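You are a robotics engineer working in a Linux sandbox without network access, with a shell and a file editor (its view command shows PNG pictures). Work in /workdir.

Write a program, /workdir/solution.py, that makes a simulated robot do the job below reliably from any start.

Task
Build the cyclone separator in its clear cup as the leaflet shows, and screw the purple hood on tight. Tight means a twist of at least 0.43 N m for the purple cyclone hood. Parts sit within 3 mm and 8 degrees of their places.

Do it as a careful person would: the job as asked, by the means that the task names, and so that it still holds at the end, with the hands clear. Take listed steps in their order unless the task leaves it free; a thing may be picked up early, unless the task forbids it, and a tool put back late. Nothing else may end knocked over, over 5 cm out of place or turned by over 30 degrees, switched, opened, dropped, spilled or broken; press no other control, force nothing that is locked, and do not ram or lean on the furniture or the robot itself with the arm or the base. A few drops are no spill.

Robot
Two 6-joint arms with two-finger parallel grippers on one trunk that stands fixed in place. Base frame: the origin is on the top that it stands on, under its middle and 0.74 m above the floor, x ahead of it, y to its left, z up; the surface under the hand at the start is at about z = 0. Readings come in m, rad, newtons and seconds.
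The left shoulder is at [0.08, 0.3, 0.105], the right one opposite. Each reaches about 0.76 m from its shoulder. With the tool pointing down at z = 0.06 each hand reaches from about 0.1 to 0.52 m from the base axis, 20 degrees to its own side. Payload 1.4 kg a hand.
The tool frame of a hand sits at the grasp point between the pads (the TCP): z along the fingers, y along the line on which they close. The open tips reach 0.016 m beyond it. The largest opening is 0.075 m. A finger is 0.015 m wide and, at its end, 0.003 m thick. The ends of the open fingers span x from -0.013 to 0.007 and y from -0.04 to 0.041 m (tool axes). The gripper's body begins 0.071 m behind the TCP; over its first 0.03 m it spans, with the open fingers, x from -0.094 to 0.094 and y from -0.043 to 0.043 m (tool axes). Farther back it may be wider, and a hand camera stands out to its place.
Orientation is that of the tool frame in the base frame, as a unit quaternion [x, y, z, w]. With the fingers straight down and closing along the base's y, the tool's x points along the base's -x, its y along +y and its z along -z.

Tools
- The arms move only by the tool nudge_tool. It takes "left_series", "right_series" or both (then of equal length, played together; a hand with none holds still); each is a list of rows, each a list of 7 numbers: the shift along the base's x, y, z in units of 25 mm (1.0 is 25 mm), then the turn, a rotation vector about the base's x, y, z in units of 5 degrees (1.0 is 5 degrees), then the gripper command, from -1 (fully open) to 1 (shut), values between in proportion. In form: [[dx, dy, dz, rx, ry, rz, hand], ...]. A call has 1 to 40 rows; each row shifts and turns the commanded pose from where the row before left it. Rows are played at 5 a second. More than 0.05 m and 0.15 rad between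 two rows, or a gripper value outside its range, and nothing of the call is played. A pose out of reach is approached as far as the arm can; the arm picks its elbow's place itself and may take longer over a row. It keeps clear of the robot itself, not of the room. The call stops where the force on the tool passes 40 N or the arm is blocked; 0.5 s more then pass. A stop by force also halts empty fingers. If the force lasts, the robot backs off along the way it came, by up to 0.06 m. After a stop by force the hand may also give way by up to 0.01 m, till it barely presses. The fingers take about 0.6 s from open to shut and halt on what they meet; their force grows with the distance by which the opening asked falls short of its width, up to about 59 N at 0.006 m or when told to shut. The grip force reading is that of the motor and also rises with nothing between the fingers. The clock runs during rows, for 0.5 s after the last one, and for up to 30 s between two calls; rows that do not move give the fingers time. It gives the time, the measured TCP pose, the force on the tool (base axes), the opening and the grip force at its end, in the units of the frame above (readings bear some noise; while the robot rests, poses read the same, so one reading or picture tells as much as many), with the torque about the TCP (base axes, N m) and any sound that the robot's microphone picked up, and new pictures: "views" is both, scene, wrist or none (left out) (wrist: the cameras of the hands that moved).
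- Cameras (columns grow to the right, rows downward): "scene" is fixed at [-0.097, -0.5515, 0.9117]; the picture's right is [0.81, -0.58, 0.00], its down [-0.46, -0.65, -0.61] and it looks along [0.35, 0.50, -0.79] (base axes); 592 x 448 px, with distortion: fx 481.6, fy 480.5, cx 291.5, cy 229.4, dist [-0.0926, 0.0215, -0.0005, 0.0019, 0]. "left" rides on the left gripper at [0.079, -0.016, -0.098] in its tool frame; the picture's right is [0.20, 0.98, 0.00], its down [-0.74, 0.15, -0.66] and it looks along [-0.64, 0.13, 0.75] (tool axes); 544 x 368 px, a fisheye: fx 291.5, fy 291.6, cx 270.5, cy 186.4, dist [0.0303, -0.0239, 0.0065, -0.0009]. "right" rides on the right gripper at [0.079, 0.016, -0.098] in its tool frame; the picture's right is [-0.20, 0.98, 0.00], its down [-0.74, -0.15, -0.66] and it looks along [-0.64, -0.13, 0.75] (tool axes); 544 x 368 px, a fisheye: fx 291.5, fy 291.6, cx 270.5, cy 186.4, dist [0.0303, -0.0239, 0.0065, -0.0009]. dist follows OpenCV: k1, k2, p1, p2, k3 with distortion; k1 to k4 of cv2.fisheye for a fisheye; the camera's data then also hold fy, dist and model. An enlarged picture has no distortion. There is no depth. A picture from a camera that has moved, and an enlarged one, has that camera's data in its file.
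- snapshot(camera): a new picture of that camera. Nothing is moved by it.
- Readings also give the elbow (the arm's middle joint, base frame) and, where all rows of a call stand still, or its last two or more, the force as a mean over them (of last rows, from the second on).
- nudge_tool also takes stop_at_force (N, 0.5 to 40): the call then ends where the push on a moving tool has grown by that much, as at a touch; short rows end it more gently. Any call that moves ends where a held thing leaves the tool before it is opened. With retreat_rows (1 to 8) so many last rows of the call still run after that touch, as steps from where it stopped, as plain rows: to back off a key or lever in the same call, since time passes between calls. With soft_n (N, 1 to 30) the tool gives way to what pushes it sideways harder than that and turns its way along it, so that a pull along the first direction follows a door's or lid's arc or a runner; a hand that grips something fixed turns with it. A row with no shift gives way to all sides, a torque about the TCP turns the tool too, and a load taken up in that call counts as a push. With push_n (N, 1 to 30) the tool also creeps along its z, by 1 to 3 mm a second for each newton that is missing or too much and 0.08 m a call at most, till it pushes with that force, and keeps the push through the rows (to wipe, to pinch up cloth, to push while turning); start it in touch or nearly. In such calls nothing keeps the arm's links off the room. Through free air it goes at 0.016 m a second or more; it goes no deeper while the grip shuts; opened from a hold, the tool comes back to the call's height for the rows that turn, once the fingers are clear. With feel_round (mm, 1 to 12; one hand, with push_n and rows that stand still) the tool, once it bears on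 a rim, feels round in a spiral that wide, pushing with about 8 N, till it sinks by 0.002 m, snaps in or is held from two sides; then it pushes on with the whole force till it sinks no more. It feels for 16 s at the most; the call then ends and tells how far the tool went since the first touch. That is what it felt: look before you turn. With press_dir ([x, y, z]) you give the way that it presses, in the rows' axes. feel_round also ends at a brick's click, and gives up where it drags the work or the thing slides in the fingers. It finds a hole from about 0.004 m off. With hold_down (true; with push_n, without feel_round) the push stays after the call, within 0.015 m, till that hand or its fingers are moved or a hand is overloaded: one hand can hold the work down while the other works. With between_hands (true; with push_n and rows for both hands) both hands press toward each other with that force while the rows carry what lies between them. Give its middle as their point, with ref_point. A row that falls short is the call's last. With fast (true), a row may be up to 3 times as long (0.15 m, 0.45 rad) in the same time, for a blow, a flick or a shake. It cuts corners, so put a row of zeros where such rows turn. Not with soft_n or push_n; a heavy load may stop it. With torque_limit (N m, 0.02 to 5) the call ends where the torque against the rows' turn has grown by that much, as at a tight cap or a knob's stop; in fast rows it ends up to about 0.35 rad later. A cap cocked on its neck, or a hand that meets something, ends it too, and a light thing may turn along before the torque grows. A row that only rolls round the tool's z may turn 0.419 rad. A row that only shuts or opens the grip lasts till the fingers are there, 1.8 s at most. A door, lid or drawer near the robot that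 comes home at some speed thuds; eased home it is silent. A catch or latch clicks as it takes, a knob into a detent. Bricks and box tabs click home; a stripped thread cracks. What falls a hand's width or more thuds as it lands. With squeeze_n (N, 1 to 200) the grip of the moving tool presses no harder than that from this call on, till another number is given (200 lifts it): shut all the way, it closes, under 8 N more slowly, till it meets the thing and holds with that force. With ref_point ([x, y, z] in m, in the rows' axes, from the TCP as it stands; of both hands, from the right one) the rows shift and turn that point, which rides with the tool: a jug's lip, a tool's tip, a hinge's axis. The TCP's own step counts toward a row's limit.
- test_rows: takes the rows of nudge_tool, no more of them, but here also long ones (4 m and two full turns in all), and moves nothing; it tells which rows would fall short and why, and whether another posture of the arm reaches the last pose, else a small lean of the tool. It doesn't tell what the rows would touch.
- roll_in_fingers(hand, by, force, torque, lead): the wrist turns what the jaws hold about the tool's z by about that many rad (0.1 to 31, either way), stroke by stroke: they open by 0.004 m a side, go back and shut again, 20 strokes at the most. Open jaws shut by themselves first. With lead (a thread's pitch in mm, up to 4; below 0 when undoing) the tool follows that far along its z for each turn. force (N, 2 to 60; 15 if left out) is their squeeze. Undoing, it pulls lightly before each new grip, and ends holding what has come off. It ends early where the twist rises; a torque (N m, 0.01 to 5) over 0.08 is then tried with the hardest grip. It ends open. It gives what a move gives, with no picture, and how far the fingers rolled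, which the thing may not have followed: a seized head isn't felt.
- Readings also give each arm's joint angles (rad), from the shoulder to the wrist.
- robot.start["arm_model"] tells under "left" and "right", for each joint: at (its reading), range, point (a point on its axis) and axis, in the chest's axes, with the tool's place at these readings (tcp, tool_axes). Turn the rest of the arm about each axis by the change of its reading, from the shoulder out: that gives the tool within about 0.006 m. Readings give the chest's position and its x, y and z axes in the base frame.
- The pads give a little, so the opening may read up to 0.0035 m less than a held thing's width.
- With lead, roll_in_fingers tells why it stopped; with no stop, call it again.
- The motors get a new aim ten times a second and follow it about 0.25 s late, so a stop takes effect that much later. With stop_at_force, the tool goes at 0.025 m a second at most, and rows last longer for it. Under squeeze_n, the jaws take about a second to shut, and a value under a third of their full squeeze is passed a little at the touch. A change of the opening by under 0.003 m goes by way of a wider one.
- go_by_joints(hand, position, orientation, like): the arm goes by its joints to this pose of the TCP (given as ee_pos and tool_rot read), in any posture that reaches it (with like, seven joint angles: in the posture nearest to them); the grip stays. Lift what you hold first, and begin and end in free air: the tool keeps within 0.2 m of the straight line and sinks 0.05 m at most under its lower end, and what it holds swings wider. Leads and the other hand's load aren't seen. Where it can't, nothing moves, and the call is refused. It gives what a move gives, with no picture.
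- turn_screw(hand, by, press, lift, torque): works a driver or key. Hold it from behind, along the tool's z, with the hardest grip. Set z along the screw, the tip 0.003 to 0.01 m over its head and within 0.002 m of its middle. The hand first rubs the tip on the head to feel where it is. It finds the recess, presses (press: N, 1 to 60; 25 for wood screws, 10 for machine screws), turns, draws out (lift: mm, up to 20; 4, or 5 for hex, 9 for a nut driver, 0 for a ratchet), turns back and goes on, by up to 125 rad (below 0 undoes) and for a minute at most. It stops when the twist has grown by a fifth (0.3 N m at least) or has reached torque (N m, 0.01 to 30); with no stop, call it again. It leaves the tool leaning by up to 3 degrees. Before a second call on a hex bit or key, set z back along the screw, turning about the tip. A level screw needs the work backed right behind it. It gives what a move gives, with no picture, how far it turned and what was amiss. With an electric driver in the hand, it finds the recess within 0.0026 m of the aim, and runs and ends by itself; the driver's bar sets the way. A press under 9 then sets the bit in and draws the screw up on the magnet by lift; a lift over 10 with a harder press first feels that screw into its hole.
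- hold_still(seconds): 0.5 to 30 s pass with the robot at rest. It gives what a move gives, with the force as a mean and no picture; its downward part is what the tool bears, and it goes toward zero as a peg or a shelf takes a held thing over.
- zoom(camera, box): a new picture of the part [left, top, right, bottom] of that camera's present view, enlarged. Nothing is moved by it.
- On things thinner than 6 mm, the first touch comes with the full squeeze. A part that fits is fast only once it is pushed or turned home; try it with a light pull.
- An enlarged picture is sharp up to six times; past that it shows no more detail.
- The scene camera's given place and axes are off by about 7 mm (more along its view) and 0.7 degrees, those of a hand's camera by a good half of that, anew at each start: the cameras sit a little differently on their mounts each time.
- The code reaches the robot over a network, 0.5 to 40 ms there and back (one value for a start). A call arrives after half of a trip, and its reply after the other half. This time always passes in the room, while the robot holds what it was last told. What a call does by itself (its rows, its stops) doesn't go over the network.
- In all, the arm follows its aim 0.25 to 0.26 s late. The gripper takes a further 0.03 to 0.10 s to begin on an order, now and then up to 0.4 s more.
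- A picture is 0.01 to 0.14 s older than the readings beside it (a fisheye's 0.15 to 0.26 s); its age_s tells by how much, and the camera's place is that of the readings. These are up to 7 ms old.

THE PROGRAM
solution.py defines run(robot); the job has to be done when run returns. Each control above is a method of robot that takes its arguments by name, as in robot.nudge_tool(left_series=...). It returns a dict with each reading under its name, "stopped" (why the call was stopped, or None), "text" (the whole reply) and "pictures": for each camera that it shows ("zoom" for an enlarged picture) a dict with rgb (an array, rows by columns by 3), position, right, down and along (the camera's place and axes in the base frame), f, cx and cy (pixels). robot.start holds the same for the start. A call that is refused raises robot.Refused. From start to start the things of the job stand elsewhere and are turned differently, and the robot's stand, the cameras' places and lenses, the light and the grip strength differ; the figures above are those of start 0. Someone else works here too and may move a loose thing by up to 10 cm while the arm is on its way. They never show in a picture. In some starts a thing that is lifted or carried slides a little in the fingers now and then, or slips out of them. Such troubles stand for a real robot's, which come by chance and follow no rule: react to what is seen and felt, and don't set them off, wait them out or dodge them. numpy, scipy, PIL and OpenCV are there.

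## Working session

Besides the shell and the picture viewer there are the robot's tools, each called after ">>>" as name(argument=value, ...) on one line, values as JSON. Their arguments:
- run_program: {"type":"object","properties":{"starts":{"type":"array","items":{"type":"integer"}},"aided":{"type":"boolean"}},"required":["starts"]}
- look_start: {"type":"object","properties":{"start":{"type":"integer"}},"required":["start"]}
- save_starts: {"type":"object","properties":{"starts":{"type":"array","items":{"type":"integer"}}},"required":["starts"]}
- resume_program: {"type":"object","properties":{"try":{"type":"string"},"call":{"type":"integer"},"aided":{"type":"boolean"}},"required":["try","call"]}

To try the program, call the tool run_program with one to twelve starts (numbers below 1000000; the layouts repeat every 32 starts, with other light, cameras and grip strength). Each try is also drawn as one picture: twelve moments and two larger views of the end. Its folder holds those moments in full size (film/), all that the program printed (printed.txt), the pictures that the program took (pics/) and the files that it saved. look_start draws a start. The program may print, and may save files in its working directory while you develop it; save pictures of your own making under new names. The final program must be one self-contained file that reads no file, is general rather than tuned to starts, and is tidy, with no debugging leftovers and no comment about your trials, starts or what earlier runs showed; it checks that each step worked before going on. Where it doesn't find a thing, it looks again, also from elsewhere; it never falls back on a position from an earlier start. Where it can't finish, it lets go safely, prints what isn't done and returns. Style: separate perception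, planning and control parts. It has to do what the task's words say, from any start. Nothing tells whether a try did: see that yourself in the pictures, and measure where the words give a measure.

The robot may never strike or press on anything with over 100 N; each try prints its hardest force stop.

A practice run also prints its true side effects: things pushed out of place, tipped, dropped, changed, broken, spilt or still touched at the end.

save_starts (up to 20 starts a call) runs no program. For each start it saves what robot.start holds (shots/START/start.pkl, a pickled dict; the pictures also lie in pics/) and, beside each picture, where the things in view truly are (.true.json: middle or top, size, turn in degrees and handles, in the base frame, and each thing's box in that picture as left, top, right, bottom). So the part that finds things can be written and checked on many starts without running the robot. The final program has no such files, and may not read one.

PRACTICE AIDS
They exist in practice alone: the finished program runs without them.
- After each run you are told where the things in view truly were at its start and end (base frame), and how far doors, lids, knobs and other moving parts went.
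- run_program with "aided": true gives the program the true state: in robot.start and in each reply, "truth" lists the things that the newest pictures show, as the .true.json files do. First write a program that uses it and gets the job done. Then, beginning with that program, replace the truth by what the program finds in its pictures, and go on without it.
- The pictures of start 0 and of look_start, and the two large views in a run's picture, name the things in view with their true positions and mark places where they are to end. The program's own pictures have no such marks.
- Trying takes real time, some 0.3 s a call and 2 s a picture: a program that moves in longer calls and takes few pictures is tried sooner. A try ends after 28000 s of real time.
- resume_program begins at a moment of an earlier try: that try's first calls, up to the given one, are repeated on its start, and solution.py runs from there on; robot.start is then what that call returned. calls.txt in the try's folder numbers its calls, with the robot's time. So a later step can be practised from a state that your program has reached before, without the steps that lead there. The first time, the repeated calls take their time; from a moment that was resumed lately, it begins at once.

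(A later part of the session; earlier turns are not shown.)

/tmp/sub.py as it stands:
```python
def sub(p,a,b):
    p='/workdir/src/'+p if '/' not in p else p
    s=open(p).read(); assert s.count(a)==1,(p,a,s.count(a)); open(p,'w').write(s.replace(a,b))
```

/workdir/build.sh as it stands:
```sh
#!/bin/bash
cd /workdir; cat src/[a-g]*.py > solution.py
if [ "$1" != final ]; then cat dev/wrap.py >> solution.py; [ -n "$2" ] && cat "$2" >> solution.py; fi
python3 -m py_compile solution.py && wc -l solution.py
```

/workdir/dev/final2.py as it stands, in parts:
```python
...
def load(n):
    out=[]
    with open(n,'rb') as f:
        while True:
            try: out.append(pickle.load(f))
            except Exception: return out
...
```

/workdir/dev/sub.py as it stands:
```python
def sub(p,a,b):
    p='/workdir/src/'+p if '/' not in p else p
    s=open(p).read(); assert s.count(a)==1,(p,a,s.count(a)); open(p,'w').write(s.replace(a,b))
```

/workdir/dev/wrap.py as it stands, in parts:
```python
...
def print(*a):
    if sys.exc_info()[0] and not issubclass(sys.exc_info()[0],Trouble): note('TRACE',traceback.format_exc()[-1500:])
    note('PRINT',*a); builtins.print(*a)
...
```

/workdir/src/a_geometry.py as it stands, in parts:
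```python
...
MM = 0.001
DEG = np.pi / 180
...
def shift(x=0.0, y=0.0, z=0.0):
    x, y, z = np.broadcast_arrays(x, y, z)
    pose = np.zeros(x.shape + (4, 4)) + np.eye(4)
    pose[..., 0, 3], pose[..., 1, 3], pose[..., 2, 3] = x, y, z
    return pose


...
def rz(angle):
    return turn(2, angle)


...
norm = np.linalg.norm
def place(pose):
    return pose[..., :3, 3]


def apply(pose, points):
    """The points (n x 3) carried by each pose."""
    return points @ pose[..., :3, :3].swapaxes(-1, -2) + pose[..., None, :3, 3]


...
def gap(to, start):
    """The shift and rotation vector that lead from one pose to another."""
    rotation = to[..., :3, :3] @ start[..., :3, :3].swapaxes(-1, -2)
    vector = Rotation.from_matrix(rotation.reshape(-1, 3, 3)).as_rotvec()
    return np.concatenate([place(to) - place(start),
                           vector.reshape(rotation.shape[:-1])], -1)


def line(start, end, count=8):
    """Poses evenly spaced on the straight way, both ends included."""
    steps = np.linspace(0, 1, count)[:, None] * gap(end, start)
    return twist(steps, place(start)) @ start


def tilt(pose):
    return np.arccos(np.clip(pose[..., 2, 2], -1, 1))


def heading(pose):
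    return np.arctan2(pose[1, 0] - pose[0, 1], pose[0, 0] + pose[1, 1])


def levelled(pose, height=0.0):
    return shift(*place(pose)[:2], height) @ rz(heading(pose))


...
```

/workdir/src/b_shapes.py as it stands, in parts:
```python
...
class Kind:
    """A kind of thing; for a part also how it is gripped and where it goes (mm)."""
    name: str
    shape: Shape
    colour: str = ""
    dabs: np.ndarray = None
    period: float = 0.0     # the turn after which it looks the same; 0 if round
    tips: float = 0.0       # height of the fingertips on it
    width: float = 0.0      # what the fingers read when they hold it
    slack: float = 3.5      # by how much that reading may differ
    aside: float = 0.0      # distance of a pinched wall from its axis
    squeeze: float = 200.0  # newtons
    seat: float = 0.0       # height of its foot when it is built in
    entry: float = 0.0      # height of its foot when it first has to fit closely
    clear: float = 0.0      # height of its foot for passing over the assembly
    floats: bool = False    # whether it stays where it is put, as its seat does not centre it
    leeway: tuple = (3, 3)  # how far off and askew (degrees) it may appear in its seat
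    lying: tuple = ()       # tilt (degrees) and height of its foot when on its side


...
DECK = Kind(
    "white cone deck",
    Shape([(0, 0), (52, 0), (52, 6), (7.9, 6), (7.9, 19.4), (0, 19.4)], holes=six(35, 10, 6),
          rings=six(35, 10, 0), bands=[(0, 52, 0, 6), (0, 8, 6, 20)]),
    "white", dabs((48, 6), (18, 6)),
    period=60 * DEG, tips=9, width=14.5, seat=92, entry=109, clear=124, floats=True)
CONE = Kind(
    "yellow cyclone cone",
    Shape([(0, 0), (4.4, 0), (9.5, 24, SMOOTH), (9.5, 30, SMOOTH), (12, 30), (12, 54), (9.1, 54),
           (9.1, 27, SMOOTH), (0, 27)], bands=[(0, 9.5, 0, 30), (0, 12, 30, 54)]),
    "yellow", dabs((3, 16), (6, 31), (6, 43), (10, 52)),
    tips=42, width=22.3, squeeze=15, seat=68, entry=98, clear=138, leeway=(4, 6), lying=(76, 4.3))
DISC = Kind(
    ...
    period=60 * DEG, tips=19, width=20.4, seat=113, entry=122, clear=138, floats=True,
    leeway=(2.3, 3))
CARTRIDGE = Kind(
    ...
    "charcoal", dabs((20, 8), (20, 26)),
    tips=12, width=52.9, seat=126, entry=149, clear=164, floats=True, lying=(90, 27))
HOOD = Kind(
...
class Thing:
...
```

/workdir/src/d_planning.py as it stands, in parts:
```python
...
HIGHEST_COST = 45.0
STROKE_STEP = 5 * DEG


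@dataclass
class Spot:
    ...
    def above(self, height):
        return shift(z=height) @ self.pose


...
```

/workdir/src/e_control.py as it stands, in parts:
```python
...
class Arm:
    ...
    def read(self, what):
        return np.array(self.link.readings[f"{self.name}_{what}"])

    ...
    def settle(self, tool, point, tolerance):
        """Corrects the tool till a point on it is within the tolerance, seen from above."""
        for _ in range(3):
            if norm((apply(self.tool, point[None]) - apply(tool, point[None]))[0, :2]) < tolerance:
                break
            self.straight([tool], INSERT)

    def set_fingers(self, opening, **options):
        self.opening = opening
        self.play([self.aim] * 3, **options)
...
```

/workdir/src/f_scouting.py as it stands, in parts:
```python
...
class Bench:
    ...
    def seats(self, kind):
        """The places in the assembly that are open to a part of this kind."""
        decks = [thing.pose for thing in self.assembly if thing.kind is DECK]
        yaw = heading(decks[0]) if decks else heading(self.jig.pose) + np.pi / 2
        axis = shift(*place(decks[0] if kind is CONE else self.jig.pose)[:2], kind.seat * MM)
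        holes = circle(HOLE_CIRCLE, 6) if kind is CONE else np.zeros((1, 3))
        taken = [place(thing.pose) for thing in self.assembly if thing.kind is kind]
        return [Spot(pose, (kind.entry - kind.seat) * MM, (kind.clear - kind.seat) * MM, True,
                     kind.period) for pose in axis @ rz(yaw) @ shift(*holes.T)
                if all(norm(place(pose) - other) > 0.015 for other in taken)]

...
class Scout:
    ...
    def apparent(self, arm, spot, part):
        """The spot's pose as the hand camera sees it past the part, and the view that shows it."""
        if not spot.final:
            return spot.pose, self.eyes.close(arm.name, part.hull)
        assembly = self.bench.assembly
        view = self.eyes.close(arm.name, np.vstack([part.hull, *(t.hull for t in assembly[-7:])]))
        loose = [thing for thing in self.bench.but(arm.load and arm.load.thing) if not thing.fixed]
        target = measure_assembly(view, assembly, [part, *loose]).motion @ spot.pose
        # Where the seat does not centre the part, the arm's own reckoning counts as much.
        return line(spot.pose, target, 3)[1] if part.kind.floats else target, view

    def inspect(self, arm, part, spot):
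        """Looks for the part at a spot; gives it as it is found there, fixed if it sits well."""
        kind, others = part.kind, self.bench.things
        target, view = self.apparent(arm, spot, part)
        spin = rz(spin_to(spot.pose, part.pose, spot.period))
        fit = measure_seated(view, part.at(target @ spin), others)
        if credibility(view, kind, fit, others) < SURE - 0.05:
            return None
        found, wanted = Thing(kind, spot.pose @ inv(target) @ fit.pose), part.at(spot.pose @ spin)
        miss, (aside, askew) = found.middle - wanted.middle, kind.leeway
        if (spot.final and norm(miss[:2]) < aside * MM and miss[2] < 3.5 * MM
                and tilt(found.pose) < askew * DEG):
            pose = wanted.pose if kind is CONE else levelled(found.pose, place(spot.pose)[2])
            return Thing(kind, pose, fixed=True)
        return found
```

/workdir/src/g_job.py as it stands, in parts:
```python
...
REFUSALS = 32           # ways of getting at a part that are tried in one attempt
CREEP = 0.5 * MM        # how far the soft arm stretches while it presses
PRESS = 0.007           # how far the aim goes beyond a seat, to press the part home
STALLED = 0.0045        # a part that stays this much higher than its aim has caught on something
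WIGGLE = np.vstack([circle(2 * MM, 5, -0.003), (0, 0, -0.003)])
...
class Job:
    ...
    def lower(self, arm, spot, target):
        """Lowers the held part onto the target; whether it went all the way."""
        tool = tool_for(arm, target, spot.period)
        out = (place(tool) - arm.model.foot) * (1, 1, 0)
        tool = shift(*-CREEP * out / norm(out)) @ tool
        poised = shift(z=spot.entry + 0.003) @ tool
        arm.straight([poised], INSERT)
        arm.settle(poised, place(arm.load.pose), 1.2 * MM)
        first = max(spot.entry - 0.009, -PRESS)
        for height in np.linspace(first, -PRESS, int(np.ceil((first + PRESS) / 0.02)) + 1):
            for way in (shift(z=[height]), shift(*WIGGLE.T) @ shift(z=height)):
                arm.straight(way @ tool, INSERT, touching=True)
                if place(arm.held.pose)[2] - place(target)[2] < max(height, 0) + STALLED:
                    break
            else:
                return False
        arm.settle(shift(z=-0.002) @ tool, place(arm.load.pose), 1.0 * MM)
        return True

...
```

```bash
cd /workdir; python3 - <<'E'
exec(open('dev/sub.py').read())
sub('e_control.py','''        """Corrects the tool till a point on it is within the tolerance, seen from above."""
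        for _ in range(3):
            if norm((apply(self.tool, point[None]) - apply(tool, point[None]))[0, :2]) < tolerance:
                break
''','''        """Corrects the tool till a point on it is within the tolerance, seen from above.

        The joints move in small jerks, so the tolerance grows from try to try.
        """
        for allowed in tolerance * 1.2 ** np.arange(7):
            if norm((apply(self.tool, point[None]) - apply(tool, point[None]))[0, :2]) < allowed:
                break
''')
sub('d_planning.py','''STROKE_STEP = 5 * DEG

''','''STROKE_STEP = 5 * DEG
PRESS, TOUCH = 0.007, 0.001     # how far the aim goes beyond a seat: to press home, to set down

''')
sub('d_planning.py','''    period: float = 0.0
    neighbours''','''    period: float = 0.0
    depth: float = PRESS
    neighbours''')
sub('g_job.py','''CREEP = 0.5 * MM        # how far the soft arm stretches while it presses
PRESS = 0.007           # how far the aim goes beyond a seat, to press the part home
''','''CREEP = 0.07            # how far the soft arm stretches, for the depth to which it presses
''')
sub('g_job.py','''shift(*-CREEP * out / norm(out))''','''shift(*-CREEP * spot.depth * out / norm(out))''')
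sub('g_job.py','''        first = max(spot.entry - 0.009, -PRESS)
        for height in np.linspace(first, -PRESS, int(np.ceil((first + PRESS) / 0.02)) + 1):
''','''        rest = max(spot.entry - 0.009 + spot.depth, 0)
        for height in np.linspace(0, rest, int(rest / 0.02 + 1.9))[::-1] - spot.depth:
''')
sub('g_job.py','''        arm.settle(shift(z=-0.002) @ tool, place(arm.load.pose), 1.0 * MM)
''','''        tolerance = (0.6 if spot.depth == TOUCH else 1.2) * MM
        arm.settle(shift(z=-TOUCH) @ tool, place(arm.load.pose), tolerance)
''')
sub('f_scouting.py','''        decks = [thing.pose for thing in self.assembly if thing.kind is DECK]
        yaw = heading(decks[0]) if decks else heading(self.jig.pose) + np.pi / 2
        axis = shift(*place(decks[0] if kind is CONE else self.jig.pose)[:2], kind.seat * MM)
''','''        axis = self.jig.pose @ shift(z=kind.seat * MM) @ rz(np.pi / 2)
''')
sub('f_scouting.py','''                     kind.period) for pose in axis @ rz(yaw) @ shift(*holes.T)
''','''                     kind.period, TOUCH if kind.floats else PRESS)
                for pose in axis @ shift(*holes.T)
''')
sub('f_scouting.py','''        # Where the seat does not centre the part, the arm's own reckoning counts as much.
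        return line(spot.pose, target, 3)[1] if part.kind.floats else target, view
''','''        # The parts below may have shifted; so for one that floats the arm's reckoning counts more.
        return line(spot.pose, target, 6)[2] if part.kind.floats else target, view
''')
sub('f_scouting.py','''            pose = wanted.pose if kind is CONE else levelled(found.pose, place(spot.pose)[2])
            return Thing(kind, pose, fixed=True)
''','''            # Each cone draws the deck along to where it belongs.
            pose = wanted.pose if kind in (DECK, CONE) else found.pose
            return Thing(kind, levelled(pose, place(spot.pose)[2]), fixed=True)
''')
sub('b_shapes.py','''clear=138, leeway=(4, 6), lying=(76, 4.3))''','''clear=138, floats=True, leeway=(4, 6),
    lying=(76, 4.3))''')
sub('b_shapes.py','''    leeway=(2.3, 3))''','''    leeway=(2, 3))''')
sub('b_shapes.py','''clear=164, floats=True, lying=(90, 27))''','''clear=164, floats=True, leeway=(1.9, 3),
    lying=(90, 27))''')
E
grep -n "def levelled" -A6 src/a_geometry.py; grep -n "def line" -A8 src/a_geometry.py; grep -n "Spot(" src/*.py; ./build.sh final; python3 dev/lint.py; python3 -c "
import numpy as np
for entry,depth in((.02,.007),(.044,.007),(.03,.007),(.017,.001),(.03,.001),(.009,.001),(.023,.001),(.0235,.007),(.005,.007),(.03,.007)):
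    rest=max(entry-.009+depth,0); print(entry,depth,((np.linspace(0,rest,int(rest/.02+1.9))[::-1]-depth)*1000).round(1))"
```

```text
121:def levelled(pose, height=0.0):
122-    return shift(*place(pose)[:2], height) @ rz(heading(pose))
123-
124-
125-def wrap(angle, period=2 * np.pi):
126-    return (angle + period / 2) % period - period / 2
127-
107:def line(start, end, count=8):
108-    """Poses evenly spaced on the straight way, both ends included."""
109-    steps = np.linspace(0, 1, count)[:, None] * gap(end, start)
110-    return twist(steps, place(start)) @ start
111-
112-
113-def tilt(pose):
114-    return np.arccos(np.clip(pose[..., 2, 2], -1, 1))
115-
src/f_scouting.py:95:        return [Spot(pose, (kind.entry - kind.seat) * MM, (kind.clear - kind.seat) * MM, True,
src/f_scouting.py:107:        spots = [Spot(shift(*point)) for point in points[::len(points) // 12 + 1]]
src/f_scouting.py:109:            spots = [Spot(stand.pose @ shift(x * MM, y * MM, 0.010), 0.030, 0.048)
src/f_scouting.py:114:            spots += [Spot(lying) for point in points[:32:8]
src/g_job.py:217:            for spot in [*self.bench.stopovers(thing, arm.held.pose), Spot(thing.pose)]:
2555 solution.py
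unused: []
undefined: []
dups []
0.02 0.007 [11. -7.]
0.044 0.007 [35. 14. -7.]
0.03 0.007 [21.  7. -7.]
0.017 0.001 [ 8. -1.]
0.03 0.001 [21. 10. -1.]
0.009 0.001 [-1.]
0.023 0.001 [14. -1.]
0.0235 0.007 [14.5 -7. ]
0.005 0.007 [-4. -7.]
0.03 0.007 [21.  7. -7.]
```

```bash
cd /workdir; python3 - <<'E'
exec(open('dev/sub.py').read())
sub('f_scouting.py','''                and tilt(found.pose) < askew * DEG):
''','''                and norm(gap(found.pose, wanted.pose)[3:]) < askew * DEG):
''')
E
sed -n '/def inspect/,$p' src/f_scouting.py; grep -n "^def gap" -A8 src/a_geometry.py; ./build.sh dev; rm -rf old/src_042; cp -r src old/src_042
```

```text
    def inspect(self, arm, part, spot):
        """Looks for the part at a spot; gives it as it is found there, fixed if it sits well."""
        kind, others = part.kind, self.bench.things
        target, view = self.apparent(arm, spot, part)
        spin = rz(spin_to(spot.pose, part.pose, spot.period))
        fit = measure_seated(view, part.at(target @ spin), others)
        if credibility(view, kind, fit, others) < SURE - 0.05:
            return None
        found, wanted = Thing(kind, spot.pose @ inv(target) @ fit.pose), part.at(spot.pose @ spin)
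        miss, (aside, askew) = found.middle - wanted.middle, kind.leeway
        if (spot.final and norm(miss[:2]) < aside * MM and miss[2] < 3.5 * MM
                and norm(gap(found.pose, wanted.pose)[3:]) < askew * DEG):
            # Each cone draws the deck along to where it belongs.
            pose = wanted.pose if kind in (DECK, CONE) else found.pose
            return Thing(kind, levelled(pose, place(spot.pose)[2]), fixed=True)
        return found
99:def gap(to, start):
100-    """The shift and rotation vector that lead from one pose to another."""
101-    rotation = to[..., :3, :3] @ start[..., :3, :3].swapaxes(-1, -2)
102-    vector = Rotation.from_matrix(rotation.reshape(-1, 3, 3)).as_rotvec()
103-    return np.concatenate([place(to) - place(start),
104-                           vector.reshape(rotation.shape[:-1])], -1)
105-
106-
107-def line(start, end, count=8):
2685 solution.py
```

>>> run_program(starts=[288,291,293,295,297,299,300,302,304,307,309,315], aided=true)

```text
start 288: the program ran to its end; ended at 620 s after 547 calls; force stops 0; side effects: none; picture: runs/042_start288/film.png
truly, at the start (base frame, m): grey dust tube middle [0.443, 0.103, 0.034], turned 120.0 degrees; orange dust skirt middle [0.258, 0.349, 0.014], turned 76.0 degrees; mesh shroud middle [0.442, 0.268, 0.025], turned 62.0 degrees; white cone deck middle [0.455, 0.441, 0.01], turned 142.0 degrees; yellow cyclone cone middle [0.076, -0.092, 0.027], turned 170.0 degrees; yellow cyclone cone middle [0.217, 0.243, 0.027], turned 12.0 degrees; yellow cyclone cone middle [0.13, 0.036, 0.027], turned -100.0 degrees; yellow cyclone cone middle [0.346, -0.145, 0.027], turned 173.0 degrees; yellow cyclone cone middle [0.172, -0.335, 0.027], turned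 -73.0 degrees; yellow cyclone cone middle [0.445, 0.02, 0.027], turned 63.0 degrees; blue vortex disc middle [0.427, -0.1, 0.018], turned -90.0 degrees; small pleated cartridge middle [0.301, -0.335, 0.015], turned 140.0 degrees; purple cyclone hood middle [0.489, -0.269, 0.053], turned -121.0 degrees; cone stand middle [0.282, -0.13, 0.02], turned -90.0 degrees; clear cyclone cup middle [0.308, 0.065, 0.049], turned -90.0 degrees; cyclone leaflet middle [0.636, 0.065, 0.133], turned -90.0 degrees
truly, at the end (base frame, m): grey dust tube middle [0.292, 0.065, 0.048], turned 99.0 degrees; orange dust skirt middle [0.292, 0.065, 0.059], turned -5.0 degrees; mesh shroud middle [0.293, 0.065, 0.084], turned 24.0 degrees; white cone deck middle [0.294, 0.065, 0.102], turned 90.0 degrees; yellow cyclone cone middle [0.324, 0.047, 0.095], turned -35.0 degrees; yellow cyclone cone middle [0.324, 0.082, 0.095], turned -120.0 degrees; yellow cyclone cone middle [0.294, 0.029, 0.095], turned -97.0 degrees; yellow cyclone cone middle [0.264, 0.082, 0.095], turned 89.0 degrees; blue vortex disc middle [0.293, 0.064, 0.131], turned -90.0 degrees; small pleated cartridge middle [0.294, 0.065, 0.141], turned -75.0 degrees; purple cyclone hood middle [0.292, 0.065, 0.132], turned -149.0 degrees; bearing block middle [0.247, 0.588, 0.022], turned -90.0 degrees; red comb middle [0.302, 0.62, 0.024], turned -90.0 degrees; comb board middle [0.272, 0.62, 0.011], turned -90.0 degrees; bearing block middle [0.247, 0.652, 0.022], turned -90.0 degrees; clear turbo brush cover middle [0.426, 0.62, 0.029], turned -90.0 degrees
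end; to do: 0 tight True real 1246

start 291: the program ran to its end; ended at 658 s after 573 calls; force stops 0; side effects: none; picture: runs/042_start291/film.png
truly, at the start (base frame, m): grey dust tube middle [0.327, 0.025, 0.034], turned 104.0 degrees; orange dust skirt middle [0.182, 0.111, 0.014], turned -179.0 degrees; mesh shroud middle [0.458, 0.053, 0.025], turned -87.0 degrees; white cone deck middle [0.449, 0.196, 0.01], turned -93.0 degrees; yellow cyclone cone middle [0.468, -0.098, 0.027], turned 21.0 degrees; yellow cyclone cone middle [0.159, -0.08, 0.027], turned 69.0 degrees; yellow cyclone cone middle [0.333, -0.483, 0.027], turned -73.0 degrees; yellow cyclone cone middle [0.441, -0.18, 0.027], turned 83.0 degrees; yellow cyclone cone middle [0.254, 0.026, 0.027], turned 12.0 degrees; yellow cyclone cone middle [0.39, -0.437, 0.027], turned 19.0 degrees; blue vortex disc middle [0.41, -0.277, 0.018], turned -3.0 degrees; small pleated cartridge middle [0.14, -0.484, 0.015], turned 50.0 degrees; purple cyclone hood middle [0.545, -0.478, 0.053], turned 52.0 degrees; clear turbo brush cover middle [0.426, 0.42, 0.029], turned -90.0 degrees; cone stand middle [0.282, -0.33, 0.02], turned -90.0 degrees; red comb middle [0.302, 0.42, 0.024], turned -90.0 degrees
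truly, at the end (base frame, m): grey dust tube middle [0.293, -0.135, 0.048], turned 79.0 degrees; orange dust skirt middle [0.294, -0.135, 0.059], turned 121.0 degrees; mesh shroud middle [0.293, -0.134, 0.084], turned -122.0 degrees; yellow cyclone cone middle [0.293, -0.1, 0.095], turned 100.0 degrees; yellow cyclone cone middle [0.323, -0.117, 0.095], turned 94.0 degrees; yellow cyclone cone middle [0.263, -0.116, 0.095], turned 34.0 degrees; yellow cyclone cone middle [0.263, -0.151, 0.095], turned 65.0 degrees; small pleated cartridge middle [0.293, -0.134, 0.141], turned 176.0 degrees; purple cyclone hood middle [0.292, -0.134, 0.132], turned 25.0 degrees; cone stand middle [0.282, -0.33, 0.02], turned -90.0 degrees; clear cyclone cup middle [0.308, -0.135, 0.049], turned -91.0 degrees
The yellow cyclone cone: the right arm was stopped: stopped in row 10 (right hand): the held thing left the tool; the commanded pose is now the measured one.
end; to do: 0 tight True real 1205

start 293: the program ran to its end; ended at 603 s after 572 calls; force stops 0; side effects: none; picture: runs/042_start293/film.png
truly, at the start (base frame, m): grey dust tube middle [0.158, 0.11, 0.034], turned -7.0 degrees; orange dust skirt middle [0.302, 0.127, 0.014], turned 72.0 degrees; mesh shroud middle [0.456, 0.15, 0.025], turned 175.0 degrees; white cone deck middle [0.459, 0.338, 0.01], turned -84.0 degrees; yellow cyclone cone middle [0.496, -0.063, 0.027], turned -76.0 degrees; yellow cyclone cone middle [0.457, 0.016, 0.027], turned 127.0 degrees; yellow cyclone cone middle [0.209, -0.373, 0.027], turned -106.0 degrees; yellow cyclone cone middle [0.172, -0.13, 0.027], turned -39.0 degrees; yellow cyclone cone middle [0.278, -0.398, 0.027], turned -56.0 degrees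; yellow cyclone cone middle [0.421, -0.06, 0.027], turned 158.0 degrees; blue vortex disc middle [0.423, -0.184, 0.018], turned 141.0 degrees; small pleated cartridge middle [0.066, -0.118, 0.015], turned 73.0 degrees; purple cyclone hood middle [0.537, -0.363, 0.053], turned -148.0 degrees; cone stand middle [0.282, -0.23, 0.02], turned -90.0 degrees; clear turbo brush cover middle [0.426, 0.52, 0.029], turned -90.0 degrees; red comb middle [0.302, 0.52, 0.024], turned -90.0 degrees
truly, at the end (base frame, m): grey dust tube middle [0.292, -0.034, 0.048], turned -31.0 degrees; orange dust skirt middle [0.293, -0.033, 0.059], turned 62.0 degrees; mesh shroud middle [0.292, -0.034, 0.084], turned 145.0 degrees; small pleated cartridge middle [0.292, -0.035, 0.141], turned 121.0 degrees; purple cyclone hood middle [0.292, -0.035, 0.132], turned 170.0 degrees; bearing block middle [0.247, 0.488, 0.022], turned -90.0 degrees; red comb middle [0.302, 0.52, 0.024], turned -90.0 degrees; bearing block middle [0.247, 0.552, 0.022], turned -90.0 degrees; comb board middle [0.272, 0.52, 0.011], turned -90.0 degrees; clear turbo brush cover middle [0.426, 0.52, 0.029], turned -90.0 degrees; turbo brush shell middle [0.308, 0.745, 0.026], turned -90.0 degrees
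end; to do: 0 tight True real 1163

start 295: the program ran to its end; ended at 658 s after 573 calls; force stops 0; side effects: none; picture: runs/042_start295/film.png
truly, at the start (base frame, m): grey dust tube middle [0.173, 0.222, 0.034], turned 9.0 degrees; orange dust skirt middle [0.247, 0.406, 0.014], turned -167.0 degrees; mesh shroud middle [0.429, 0.256, 0.025], turned -87.0 degrees; white cone deck middle [0.544, 0.421, 0.01], turned 179.0 degrees; yellow cyclone cone middle [0.495, -0.002, 0.027], turned -2.0 degrees; yellow cyclone cone middle [0.36, -0.13, 0.027], turned 48.0 degrees; yellow cyclone cone middle [0.388, -0.282, 0.027], turned 136.0 degrees; yellow cyclone cone middle [0.166, -0.177, 0.027], turned 0.0 degrees; yellow cyclone cone middle [0.434, 0.0, 0.027], turned -94.0 degrees; yellow cyclone cone middle [0.428, 0.06, 0.027], turned 28.0 degrees; blue vortex disc middle [0.455, -0.102, 0.018], turned -18.0 degrees; small pleated cartridge middle [0.297, -0.279, 0.015], turned 149.0 degrees; purple cyclone hood middle [0.49, -0.257, 0.053], turned -95.0 degrees; cone stand middle [0.282, -0.13, 0.02], turned -90.0 degrees; clear cyclone cup middle [0.308, 0.065, 0.049], turned -90.0 degrees; cyclone leaflet middle [0.636, 0.065, 0.133], turned -90.0 degrees
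truly, at the end (base frame, m): yellow cyclone cone middle [0.293, 0.1, 0.095], turned 37.0 degrees; blue vortex disc middle [0.292, 0.065, 0.131], turned 30.0 degrees; small pleated cartridge middle [0.292, 0.065, 0.141], turned -153.0 degrees; purple cyclone hood middle [0.292, 0.065, 0.132], turned -121.0 degrees; cone stand middle [0.282, -0.13, 0.02], turned -90.0 degrees
The grey dust tube: the left arm was stopped: stopped in row 5 (left hand): the held thing left the tool; the commanded pose is now the measured one.
end; to do: 0 tight True real 1262

start 297: the program ran to its end; ended at 655 s after 608 calls; force stops 0; side effects: none; picture: runs/042_start297/film.png
truly, at the start (base frame, m): grey dust tube middle [0.385, -0.108, 0.034], turned 92.0 degrees; orange dust skirt middle [0.192, 0.265, 0.014], turned -68.0 degrees; mesh shroud middle [0.368, 0.081, 0.025], turned -141.0 degrees; white cone deck middle [0.37, 0.27, 0.01], turned -105.0 degrees; yellow cyclone cone middle [0.086, -0.421, 0.027], turned -63.0 degrees; yellow cyclone cone middle [0.093, -0.088, 0.027], turned 128.0 degrees; yellow cyclone cone middle [0.26, -0.437, 0.027], turned -42.0 degrees; yellow cyclone cone middle [0.168, -0.451, 0.027], turned -90.0 degrees; yellow cyclone cone middle [0.117, -0.027, 0.027], turned 86.0 degrees; yellow cyclone cone middle [0.426, -0.305, 0.027], turned 148.0 degrees; blue vortex disc middle [0.394, -0.219, 0.018], turned -6.0 degrees; small pleated cartridge middle [0.019, -0.157, 0.015], turned 22.0 degrees; purple cyclone hood middle [0.44, -0.426, 0.053], turned -28.0 degrees; cone stand middle [0.232, -0.28, 0.02], turned -90.0 degrees; clear turbo brush cover middle [0.376, 0.47, 0.029], turned -90.0 degrees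; red comb middle [0.252, 0.47, 0.024], turned -90.0 degrees
truly, at the end (base frame, m): grey dust tube middle [0.242, -0.084, 0.048], turned 113.0 degrees; orange dust skirt middle [0.242, -0.085, 0.059], turned -157.0 degrees; mesh shroud middle [0.243, -0.085, 0.084], turned 179.0 degrees; white cone deck middle [0.243, -0.085, 0.102], turned -151.0 degrees; yellow cyclone cone middle [0.273, -0.103, 0.095], turned 156.0 degrees; yellow cyclone cone middle [0.212, -0.067, 0.095], turned 164.0 degrees; yellow cyclone cone middle [0.212, -0.102, 0.095], turned 22.0 degrees; yellow cyclone cone middle [0.243, -0.05, 0.095], turned 82.0 degrees; yellow cyclone cone middle [0.242, -0.12, 0.095], turned -155.0 degrees; blue vortex disc middle [0.243, -0.084, 0.131], turned 29.0 degrees; small pleated cartridge middle [0.243, -0.084, 0.141], turned 15.0 degrees; purple cyclone hood middle [0.242, -0.085, 0.132], turned -45.0 degrees; red comb middle [0.252, 0.47, 0.024], turned -90.0 degrees; bearing block middle [0.197, 0.502, 0.022], turned -90.0 degrees; bearing block middle [0.197, 0.438, 0.022], turned -90.0 degrees; comb board middle [0.222, 0.47, 0.011], turned -90.0 degrees
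end; to do: 0 tight True real 1209

start 299: the program ran to its end; ended at 659 s after 596 calls; force stops 0; side effects: none; picture: runs/042_start299/film.png
truly, at the start (base frame, m): grey dust tube middle [0.138, 0.133, 0.034], turned 11.0 degrees; orange dust skirt middle [0.244, 0.271, 0.014], turned -66.0 degrees; mesh shroud middle [0.389, 0.173, 0.025], turned -93.0 degrees; white cone deck middle [0.458, 0.308, 0.01], turned -86.0 degrees; yellow cyclone cone middle [0.127, -0.028, 0.027], turned 144.0 degrees; yellow cyclone cone middle [0.215, 0.122, 0.027], turned 79.0 degrees; yellow cyclone cone middle [0.381, -0.389, 0.027], turned 129.0 degrees; yellow cyclone cone middle [0.447, -0.174, 0.027], turned -16.0 degrees; yellow cyclone cone middle [0.371, -0.164, 0.027], turned 137.0 degrees; yellow cyclone cone middle [0.428, -0.119, 0.027], turned 74.0 degrees; blue vortex disc middle [0.461, -0.024, 0.018], turned 161.0 degrees; small pleated cartridge middle [0.175, -0.18, 0.015], turned -63.0 degrees; purple cyclone hood middle [0.545, -0.369, 0.053], turned -118.0 degrees; cone stand middle [0.282, -0.23, 0.02], turned -90.0 degrees; clear turbo brush cover middle [0.426, 0.52, 0.029], turned -90.0 degrees; red comb middle [0.302, 0.52, 0.024], turned -90.0 degrees
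truly, at the end (base frame, m): grey dust tube middle [0.293, -0.034, 0.048], turned -28.0 degrees; orange dust skirt middle [0.293, -0.034, 0.059], turned -124.0 degrees; mesh shroud middle [0.293, -0.035, 0.084], turned -127.0 degrees; white cone deck middle [0.294, -0.034, 0.102], turned -151.0 degrees; yellow cyclone cone middle [0.324, -0.052, 0.095], turned -176.0 degrees; yellow cyclone cone middle [0.294, 0.001, 0.095], turned 47.0 degrees; yellow cyclone cone middle [0.264, -0.017, 0.095], turned -85.0 degrees; yellow cyclone cone middle [0.263, -0.052, 0.095], turned 3.0 degrees; yellow cyclone cone middle [0.293, -0.07, 0.095], turned -160.0 degrees; yellow cyclone cone middle [0.325, -0.018, 0.095], turned 41.0 degrees; blue vortex disc middle [0.294, -0.035, 0.131], turned 149.0 degrees; small pleated cartridge middle [0.294, -0.035, 0.141], turned -27.0 degrees; purple cyclone hood middle [0.292, -0.034, 0.132], turned -172.0 degrees; small brush roll middle [0.262, 0.97, 0.034], turned -90.0 degrees; turbo brush shell middle [0.308, 0.745, 0.026], turned -90.0 degrees; cone stand middle [0.282, -0.23, 0.02], turned -90.0 degrees
The yellow cyclone cone: the left arm was stopped: stopped in row 5 (left hand): the held thing left the tool; the commanded pose is now the measured one.
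The purple cyclone hood: the right arm was stopped: stopped in row 8 (right hand): the held thing left the tool; the commanded pose is now the measured one.
end; to do: 0 tight True real 1438

start 300: the program ran to its end; ended at 572 s after 575 calls; force stops 0; side effects: none; picture: runs/042_start300/film.png
truly, at the start (base frame, m): grey dust tube middle [0.474, -0.184, 0.034], turned 171.0 degrees; orange dust skirt middle [0.244, 0.003, 0.014], turned -26.0 degrees; mesh shroud middle [0.422, -0.061, 0.025], turned -84.0 degrees; white cone deck middle [0.517, 0.125, 0.01], turned 144.0 degrees; yellow cyclone cone middle [0.5, -0.253, 0.027], turned -47.0 degrees; yellow cyclone cone middle [0.166, -0.485, 0.027], turned 33.0 degrees; yellow cyclone cone middle [0.181, -0.402, 0.027], turned -168.0 degrees; yellow cyclone cone middle [0.378, -0.52, 0.027], turned -162.0 degrees; yellow cyclone cone middle [0.12, -0.618, 0.027], turned -102.0 degrees; blue vortex disc middle [0.402, -0.382, 0.018], turned -95.0 degrees; small pleated cartridge middle [0.303, -0.611, 0.015], turned 146.0 degrees; purple cyclone hood middle [0.509, -0.574, 0.053], turned 15.0 degrees; clear turbo brush cover middle [0.426, 0.32, 0.029], turned -90.0 degrees; red comb middle [0.302, 0.32, 0.024], turned -90.0 degrees; clear cyclone cup middle [0.308, -0.235, 0.049], turned -90.0 degrees; comb board middle [0.272, 0.32, 0.011], turned -90.0 degrees
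truly, at the end (base frame, m): white cone deck middle [0.293, -0.234, 0.102], turned 88.0 degrees; yellow cyclone cone middle [0.263, -0.215, 0.095], turned -105.0 degrees; blue vortex disc middle [0.293, -0.234, 0.131], turned -92.0 degrees; small pleated cartridge middle [0.293, -0.234, 0.141], turned -148.0 degrees; purple cyclone hood middle [0.292, -0.235, 0.132], turned -20.0 degrees; turbo brush shell middle [0.308, 0.545, 0.026], turned -90.0 degrees; bearing block middle [0.247, 0.352, 0.022], turned -90.0 degrees; red comb middle [0.302, 0.32, 0.024], turned -90.0 degrees; comb board middle [0.272, 0.32, 0.011], turned -90.0 degrees; bearing block middle [0.247, 0.288, 0.022], turned -90.0 degrees; clear turbo brush cover middle [0.426, 0.32, 0.029], turned -90.0 degrees; axle board middle [0.357, 0.77, 0.019], turned -90.0 degrees
end; to do: 0 tight True real 1161

start 302: the program ran to its end; ended at 610 s after 584 calls; force stops 0; side effects: none; picture: runs/042_start302/film.png
truly, at the start (base frame, m): grey dust tube middle [0.187, 0.11, 0.034], turned 94.0 degrees; orange dust skirt middle [0.338, 0.443, 0.014], turned 129.0 degrees; mesh shroud middle [0.427, 0.258, 0.025], turned 104.0 degrees; white cone deck middle [0.555, 0.44, 0.01], turned 18.0 degrees; yellow cyclone cone middle [0.368, -0.221, 0.027], turned 9.0 degrees; yellow cyclone cone middle [0.105, 0.124, 0.027], turned 149.0 degrees; yellow cyclone cone middle [0.494, 0.076, 0.027], turned 58.0 degrees; yellow cyclone cone middle [0.426, 0.045, 0.027], turned -25.0 degrees; yellow cyclone cone middle [0.107, -0.074, 0.027], turned 107.0 degrees; blue vortex disc middle [0.441, -0.078, 0.018], turned -72.0 degrees; small pleated cartridge middle [0.36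, -0.317, 0.015], turned 35.0 degrees; purple cyclone hood middle [0.519, -0.263, 0.053], turned -142.0 degrees; cone stand middle [0.282, -0.13, 0.02], turned -90.0 degrees; clear cyclone cup middle [0.308, 0.065, 0.049], turned -90.0 degrees; cyclone leaflet middle [0.636, 0.065, 0.133], turned -90.0 degrees; clear turbo brush cover middle [0.426, 0.62, 0.029], turned -90.0 degrees
truly, at the end (base frame, m): orange dust skirt middle [0.293, 0.066, 0.059], turned 56.0 degrees; yellow cyclone cone middle [0.262, 0.084, 0.095], turned 158.0 degrees; small pleated cartridge middle [0.293, 0.066, 0.141], turned 89.0 degrees; purple cyclone hood middle [0.292, 0.065, 0.132], turned -170.0 degrees; red comb middle [0.302, 0.62, 0.024], turned -90.0 degrees; comb board middle [0.272, 0.62, 0.011], turned -90.0 degrees; clear turbo brush cover middle [0.426, 0.62, 0.029], turned -90.0 degrees
end; to do: 0 tight True real 1219

start 304: the program ran to its end; ended at 566 s after 571 calls; force stops 0; side effects: none; picture: runs/042_start304/film.png
truly, at the start (base frame, m): grey dust tube middle [0.454, -0.356, 0.034], turned 40.0 degrees; orange dust skirt middle [0.141, -0.015, 0.014], turned 61.0 degrees; mesh shroud middle [0.389, -0.171, 0.025], turned 90.0 degrees; white cone deck middle [0.49, -0.022, 0.01], turned -176.0 degrees; yellow cyclone cone middle [0.324, -0.429, 0.027], turned -76.0 degrees; yellow cyclone cone middle [0.113, -0.408, 0.027], turned -45.0 degrees; yellow cyclone cone middle [0.127, -0.556, 0.027], turned -115.0 degrees; yellow cyclone cone middle [0.139, -0.332, 0.027], turned -151.0 degrees; yellow cyclone cone middle [0.122, -0.462, 0.027], turned 100.0 degrees; blue vortex disc middle [0.425, -0.486, 0.018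], turned -176.0 degrees; small pleated cartridge middle [0.121, -0.63, 0.015], turned -83.0 degrees; purple cyclone hood middle [0.528, -0.655, 0.053], turned 137.0 degrees; clear turbo brush cover middle [0.426, 0.22, 0.029], turned -90.0 degrees; red comb middle [0.302, 0.22, 0.024], turned -90.0 degrees; comb board middle [0.272, 0.22, 0.011], turned -90.0 degrees; bearing block middle [0.247, 0.252, 0.022], turned -90.0 degrees
truly, at the end (base frame, m): grey dust tube middle [0.293, -0.334, 0.048], turned 30.0 degrees; orange dust skirt middle [0.294, -0.334, 0.059], turned -57.0 degrees; mesh shroud middle [0.293, -0.335, 0.084], turned 77.0 degrees; white cone deck middle [0.294, -0.335, 0.102], turned 148.0 degrees; yellow cyclone cone middle [0.325, -0.319, 0.095], turned 39.0 degrees; yellow cyclone cone middle [0.295, -0.3, 0.095], turned -49.0 degrees; yellow cyclone cone middle [0.293, -0.37, 0.095], turned 7.0 degrees; blue vortex disc middle [0.294, -0.336, 0.131], turned -152.0 degrees; small pleated cartridge middle [0.293, -0.336, 0.141], turned -19.0 degrees; purple cyclone hood middle [0.292, -0.335, 0.132], turned 92.0 degrees; turbo brush shell middle [0.308, 0.445, 0.026], turned -90.0 degrees; small brush roll middle [0.262, 0.67, 0.034], turned -90.0 degrees; green turbine middle [0.343, 0.671, 0.034], turned -90.0 degrees; bearing block middle [0.247, 0.252, 0.022], turned -90.0 degrees; red comb middle [0.302, 0.22, 0.024], turned -90.0 degrees; hose neck middle [0.44, 0.635, 0.034], turned -90.0 degrees
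end; to do: 0 tight True real 1188

start 307: the program ran to its end; ended at 638 s after 528 calls; force stops 0; side effects: none; picture: runs/042_start307/film.png
truly, at the start (base frame, m): grey dust tube middle [0.137, 0.005, 0.034], turned -19.0 degrees; orange dust skirt middle [0.172, 0.168, 0.014], turned -50.0 degrees; mesh shroud middle [0.345, 0.043, 0.025], turned 54.0 degrees; white cone deck middle [0.487, 0.215, 0.01], turned 87.0 degrees; yellow cyclone cone middle [0.323, -0.239, 0.027], turned 57.0 degrees; yellow cyclone cone middle [0.52, -0.424, 0.027], turned -15.0 degrees; yellow cyclone cone middle [0.145, -0.141, 0.027], turned 79.0 degrees; yellow cyclone cone middle [0.197, -0.209, 0.027], turned 40.0 degrees; yellow cyclone cone middle [0.348, -0.53, 0.027], turned 40.0 degrees; yellow cyclone cone middle [0.536, -0.504, 0.027], turned -165.0 degrees; blue vortex disc middle [0.419, -0.286, 0.018], turned 10.0 degrees; small pleated cartridge middle [0.247, -0.467, 0.015], turned 138.0 degrees; purple cyclone hood middle [0.414, -0.426, 0.053], turned 89.0 degrees; clear turbo brush cover middle [0.426, 0.42, 0.029], turned -90.0 degrees; red comb middle [0.302, 0.42, 0.024], turned -90.0 degrees; bearing block middle [0.247, 0.388, 0.022], turned -90.0 degrees
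truly, at the end (base frame, m): grey dust tube middle [0.292, -0.134, 0.048], turned -53.0 degrees; orange dust skirt middle [0.292, -0.133, 0.059], turned -88.0 degrees; mesh shroud middle [0.292, -0.134, 0.084], turned 41.0 degrees; white cone deck middle [0.292, -0.134, 0.102], turned 30.0 degrees; yellow cyclone cone middle [0.262, -0.151, 0.095], turned 10.0 degrees; yellow cyclone cone middle [0.322, -0.117, 0.095], turned 47.0 degrees; yellow cyclone cone middle [0.262, -0.116, 0.095], turned 123.0 degrees; yellow cyclone cone middle [0.292, -0.099, 0.095], turned 51.0 degrees; yellow cyclone cone middle [0.322, -0.152, 0.095], turned 24.0 degrees; blue vortex disc middle [0.292, -0.134, 0.131], turned 29.0 degrees; small pleated cartridge middle [0.292, -0.133, 0.141], turned -124.0 degrees; purple cyclone hood middle [0.292, -0.135, 0.132], turned 81.0 degrees; cone stand middle [0.282, -0.33, 0.02], turned -90.0 degrees; clear cyclone cup middle [0.308, -0.135, 0.049], turned -91.0 degrees
The orange dust skirt: it is no longer where it was seen.
end; to do: 0 tight True real 1276

start 309: the program ran to its end; ended at 541 s after 533 calls; force stops 0; side effects: none; picture: runs/042_start309/film.png
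truly, at the start (base frame, m): grey dust tube middle [0.282, -0.183, 0.034], turned -74.0 degrees; orange dust skirt middle [0.132, -0.118, 0.014], turned 84.0 degrees; mesh shroud middle [0.424, -0.151, 0.025], turned 87.0 degrees; white cone deck middle [0.446, 0.018, 0.01], turned -131.0 degrees; yellow cyclone cone middle [0.086, -0.475, 0.027], turned 172.0 degrees; yellow cyclone cone middle [0.428, -0.63, 0.027], turned 102.0 degrees; yellow cyclone cone middle [0.238, -0.426, 0.027], turned 87.0 degrees; yellow cyclone cone middle [0.093, -0.518, 0.027], turned 14.0 degrees; yellow cyclone cone middle [0.486, -0.39, 0.027], turned 95.0 degrees; yellow cyclone cone middle [0.144, -0.629, 0.027], turned 72.0 degrees; blue vortex disc middle [0.442, -0.491, 0.018], turned -78.0 degrees; small pleated cartridge middle [0.149, -0.37, 0.015], turned 103.0 degrees; purple cyclone hood middle [0.587, -0.662, 0.053], turned 58.0 degrees; clear turbo brush cover middle [0.426, 0.22, 0.029], turned -90.0 degrees; red comb middle [0.302, 0.22, 0.024], turned -90.0 degrees; cone stand middle [0.282, -0.53, 0.02], turned -90.0 degrees
truly, at the end (base frame, m): grey dust tube middle [0.293, -0.334, 0.048], turned -114.0 degrees; orange dust skirt middle [0.293, -0.334, 0.059], turned 12.0 degrees; mesh shroud middle [0.293, -0.335, 0.084], turned 72.0 degrees; white cone deck middle [0.294, -0.335, 0.102], turned -151.0 degrees; yellow cyclone cone middle [0.295, -0.3, 0.095], turned 144.0 degrees; yellow cyclone cone middle [0.324, -0.353, 0.095], turned 137.0 degrees; yellow cyclone cone middle [0.325, -0.318, 0.095], turned 104.0 degrees; yellow cyclone cone middle [0.264, -0.317, 0.095], turned 97.0 degrees; yellow cyclone cone middle [0.263, -0.352, 0.095],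 turned 142.0 degrees; blue vortex disc middle [0.294, -0.335, 0.131], turned -91.0 degrees; small pleated cartridge middle [0.294, -0.334, 0.141], turned 17.0 degrees; purple cyclone hood middle [0.292, -0.335, 0.132], turned -3.0 degrees; cone stand middle [0.282, -0.53, 0.02], turned -90.0 degrees; clear cyclone cup middle [0.308, -0.335, 0.049], turned -91.0 degrees; bearing block middle [0.247, 0.252, 0.022], turned -90.0 degrees; red comb middle [0.302, 0.22, 0.024], turned -90.0 degrees
end; to do: 0 tight True real 1152

start 315: the program ran to its end; ended at 632 s after 517 calls; force stops 0; side effects: none; picture: runs/042_start315/film.png
truly, at the start (base frame, m): grey dust tube middle [0.165, 0.006, 0.034], turned 59.0 degrees; orange dust skirt middle [0.347, 0.306, 0.014], turned 68.0 degrees; mesh shroud middle [0.341, 0.139, 0.025], turned -96.0 degrees; white cone deck middle [0.577, 0.285, 0.01], turned 122.0 degrees; yellow cyclone cone middle [0.159, -0.277, 0.027], turned 46.0 degrees; yellow cyclone cone middle [0.1, -0.066, 0.027], turned 38.0 degrees; yellow cyclone cone middle [0.188, -0.215, 0.027], turned -81.0 degrees; yellow cyclone cone middle [0.37, -0.193, 0.01], turned 76.0 degrees; yellow cyclone cone middle [0.303, -0.35, 0.027], turned 85.0 degrees; yellow cyclone cone middle [0.357, -0.236, 0.027], turned 66.0 degrees; blue vortex disc middle [0.46, -0.193, 0.018], turned -111.0 degrees; small pleated cartridge middle [0.394, -0.423, 0.015], turned 164.0 degrees; purple cyclone hood middle [0.535, -0.375, 0.053], turned -8.0 degrees; cone stand middle [0.282, -0.23, 0.02], turned -90.0 degrees; clear turbo brush cover middle [0.426, 0.52, 0.029], turned -90.0 degrees; red comb middle [0.302, 0.52, 0.024],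 turned -90.0 degrees
truly, at the end (base frame, m): grey dust tube middle [0.292, -0.035, 0.048], turned 31.0 degrees; orange dust skirt middle [0.292, -0.036, 0.059], turned -17.0 degrees; mesh shroud middle [0.293, -0.034, 0.084], turned -118.0 degrees; white cone deck middle [0.293, -0.033, 0.102], turned 89.0 degrees; yellow cyclone cone middle [0.263, -0.016, 0.095], turned -121.0 degrees; yellow cyclone cone middle [0.322, -0.052, 0.095], turned 76.0 degrees; yellow cyclone cone middle [0.262, -0.051, 0.095], turned 138.0 degrees; yellow cyclone cone middle [0.323, -0.016, 0.095], turned 95.0 degrees; small pleated cartridge middle [0.294, -0.034, 0.141], turned -135.0 degrees; purple cyclone hood middle [0.292, -0.035, 0.132], turned -28.0 degrees; cone stand middle [0.282, -0.23, 0.02], turned -90.0 degrees
end; to do: 0 tight True real 1177
```

```bash
cd /workdir; python3 dev/final2.py 42; python3 dev/lowerstats.py 42 | grep "end"; grep -h "== tighten" runs/042_*/notes.txt | cut -c1-100 | awk '{print $7,$8,$9,$10,$11,$12}' | tr '\n' ';'; echo; grep -B4 "PRINT The orange" runs/042_start307/notes.txt | cut -c1-170
```

```text
tube        n 12 mean [0.33 0.5 ] rms 0.91 top [1.  1.  1.  1.  1.4] tilt max 0.0 
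skirt       n 12 mean [0.42 0.42] rms 1.08 top [1.  1.  1.  1.4 1.4] tilt max 0.0 
shroud      n 12 mean [0.42 0.08] rms 0.91 top [1.  1.  1.  1.4 1.4] tilt max 0.0 
deck        n 12 mean [0.67 0.17] rms 1.15 top [1.  1.  1.4 1.4 2.2] tilt max 0.0 yaw sd 0.9 max 2
cone        n 72 mean [0.4  0.14] rms 1.17 top [2.2 2.2 2.3 2.3 2.5] tilt max 0.0 
disc        n 12 mean [0.33 0.08] rms 0.96 top [1.  1.  1.  1.  1.4] tilt max 0.0 yaw sd 0.4 max 1
cartridge   n 12 mean [0.75 0.17] rms 1.50 top [1.4 2.  2.  2.2 2.2] tilt max 0.0 
worst cone  n 12 mean [0.8  0.25] rms 1.70 top [1.8 2.2 2.3 2.3 2.5] tilt max 0.0 
tube       end          n 12 mean [0.17 0.19 6.78] sd [0.2  0.42 1.63] rms 0.53 max 0.8
tube       z at end     n 12 mean [0.   0.   0.27] sd [0.   0.   0.22] rms 0.00 max 0.0
skirt      end          n 12 mean [ 0.64 -0.06  4.95] sd [0.52 0.5  2.81] rms 0.96 max 1.5
skirt      z at end     n 12 mean [0.   0.   0.48] sd [0.   0.   0.46] rms 0.00 max 0.0
shroud     end          n 12 mean [0.08 0.03 5.33] sd [0.38 0.61 2.61] rms 0.73 max 1.3
shroud     z at end     n 12 mean [0.  0.  0.4] sd [0.   0.   0.46] rms 0.00 max 0.0
deck       end          n 12 mean [0.13 0.15 1.32] sd [0.44 0.49 0.45] rms 0.69 max 1.0
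deck       z at end     n 12 mean [0.   0.   0.32] sd [0.   0.   0.46] rms 0.00 max 0.0
cone       end          n 72 mean [0.12 0.   1.04] sd [0.4  0.38 0.55] rms 0.57 max 1.3
cone       z at end     n 72 mean [0.   0.   0.05] sd [0.   0.   0.55] rms 0.00 max 0.0
disc       end          n 12 mean [ 0.14 -0.12  1.31] sd [0.36 0.43 0.36] rms 0.59 max 1.4
disc       z at end     n 12 mean [0.   0.   0.33] sd [0.   0.   0.36] rms 0.00 max 0.0
cartridge  end          n 12 mean [0.24 0.01 1.24] sd [0.35 0.32 0.41] rms 0.53 max 0.9
cartridge  z at end     n 12 mean [0.   0.   0.25] sd [0.   0.   0.39] rms 0.00 max 0.0
hood       end          n 12 mean [ 1.21 -0.05  1.56] sd [0.25 0.36 0.34] rms 1.28 max 1.6
hood       z at end     n 12 mean [0.   0.   0.61] sd [0.   0.   0.35] rms 0.00 max 0.0
turned 451 last 0.69 base 0.06;turned 455 last 0.68 base 0.07;turned 449 last 0.68 base 0.08;turned 453 last 0.67 base 0.07;turned 453 last 0.74 base 0.10;turned 453 last 0.66 base 0.07;turned 462 last 0.69 base 0.08;turned 452 last 0.71 base 0.07;turned 455 last 0.67 base 0.10;turned 450 last 0.66 base 0.09;turned 452 last 0.70 base 0.08;turned 455 last 0.66 base 0.07;
 110.9 == inspect 2s real 154 fixed True off [-0.5 -1.5 0.0] err[-0.5 -1.1 -0.5] tilt 0.0/0 true[292 -135 48]
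 110.9 == first_move 0s real 159 MOVE ORANGE DUST SKIRT right cost 0.6 pitch 20 skew -0 final True[78 36 74 44 88 7] to[302 -143 45]
 116.3    r v0.20 at [177 144 79] err [-0.0 2.7 3.4 1.1 -0.3 0.2] F [0 -3 -2] Mz 0.02 w 74.7
 116.3 #96 measure_loose v49 0.2s skirt sup 0.23 n 633 moved [22.5 4.8 2.4 -0.4 -2.2 0.0] err[-32.0 -12.4 2.2] tilt 2.2/0 true[225 186 14]
 116.3 PRINT The orange dust skirt: it is no longer where it was seen.
```

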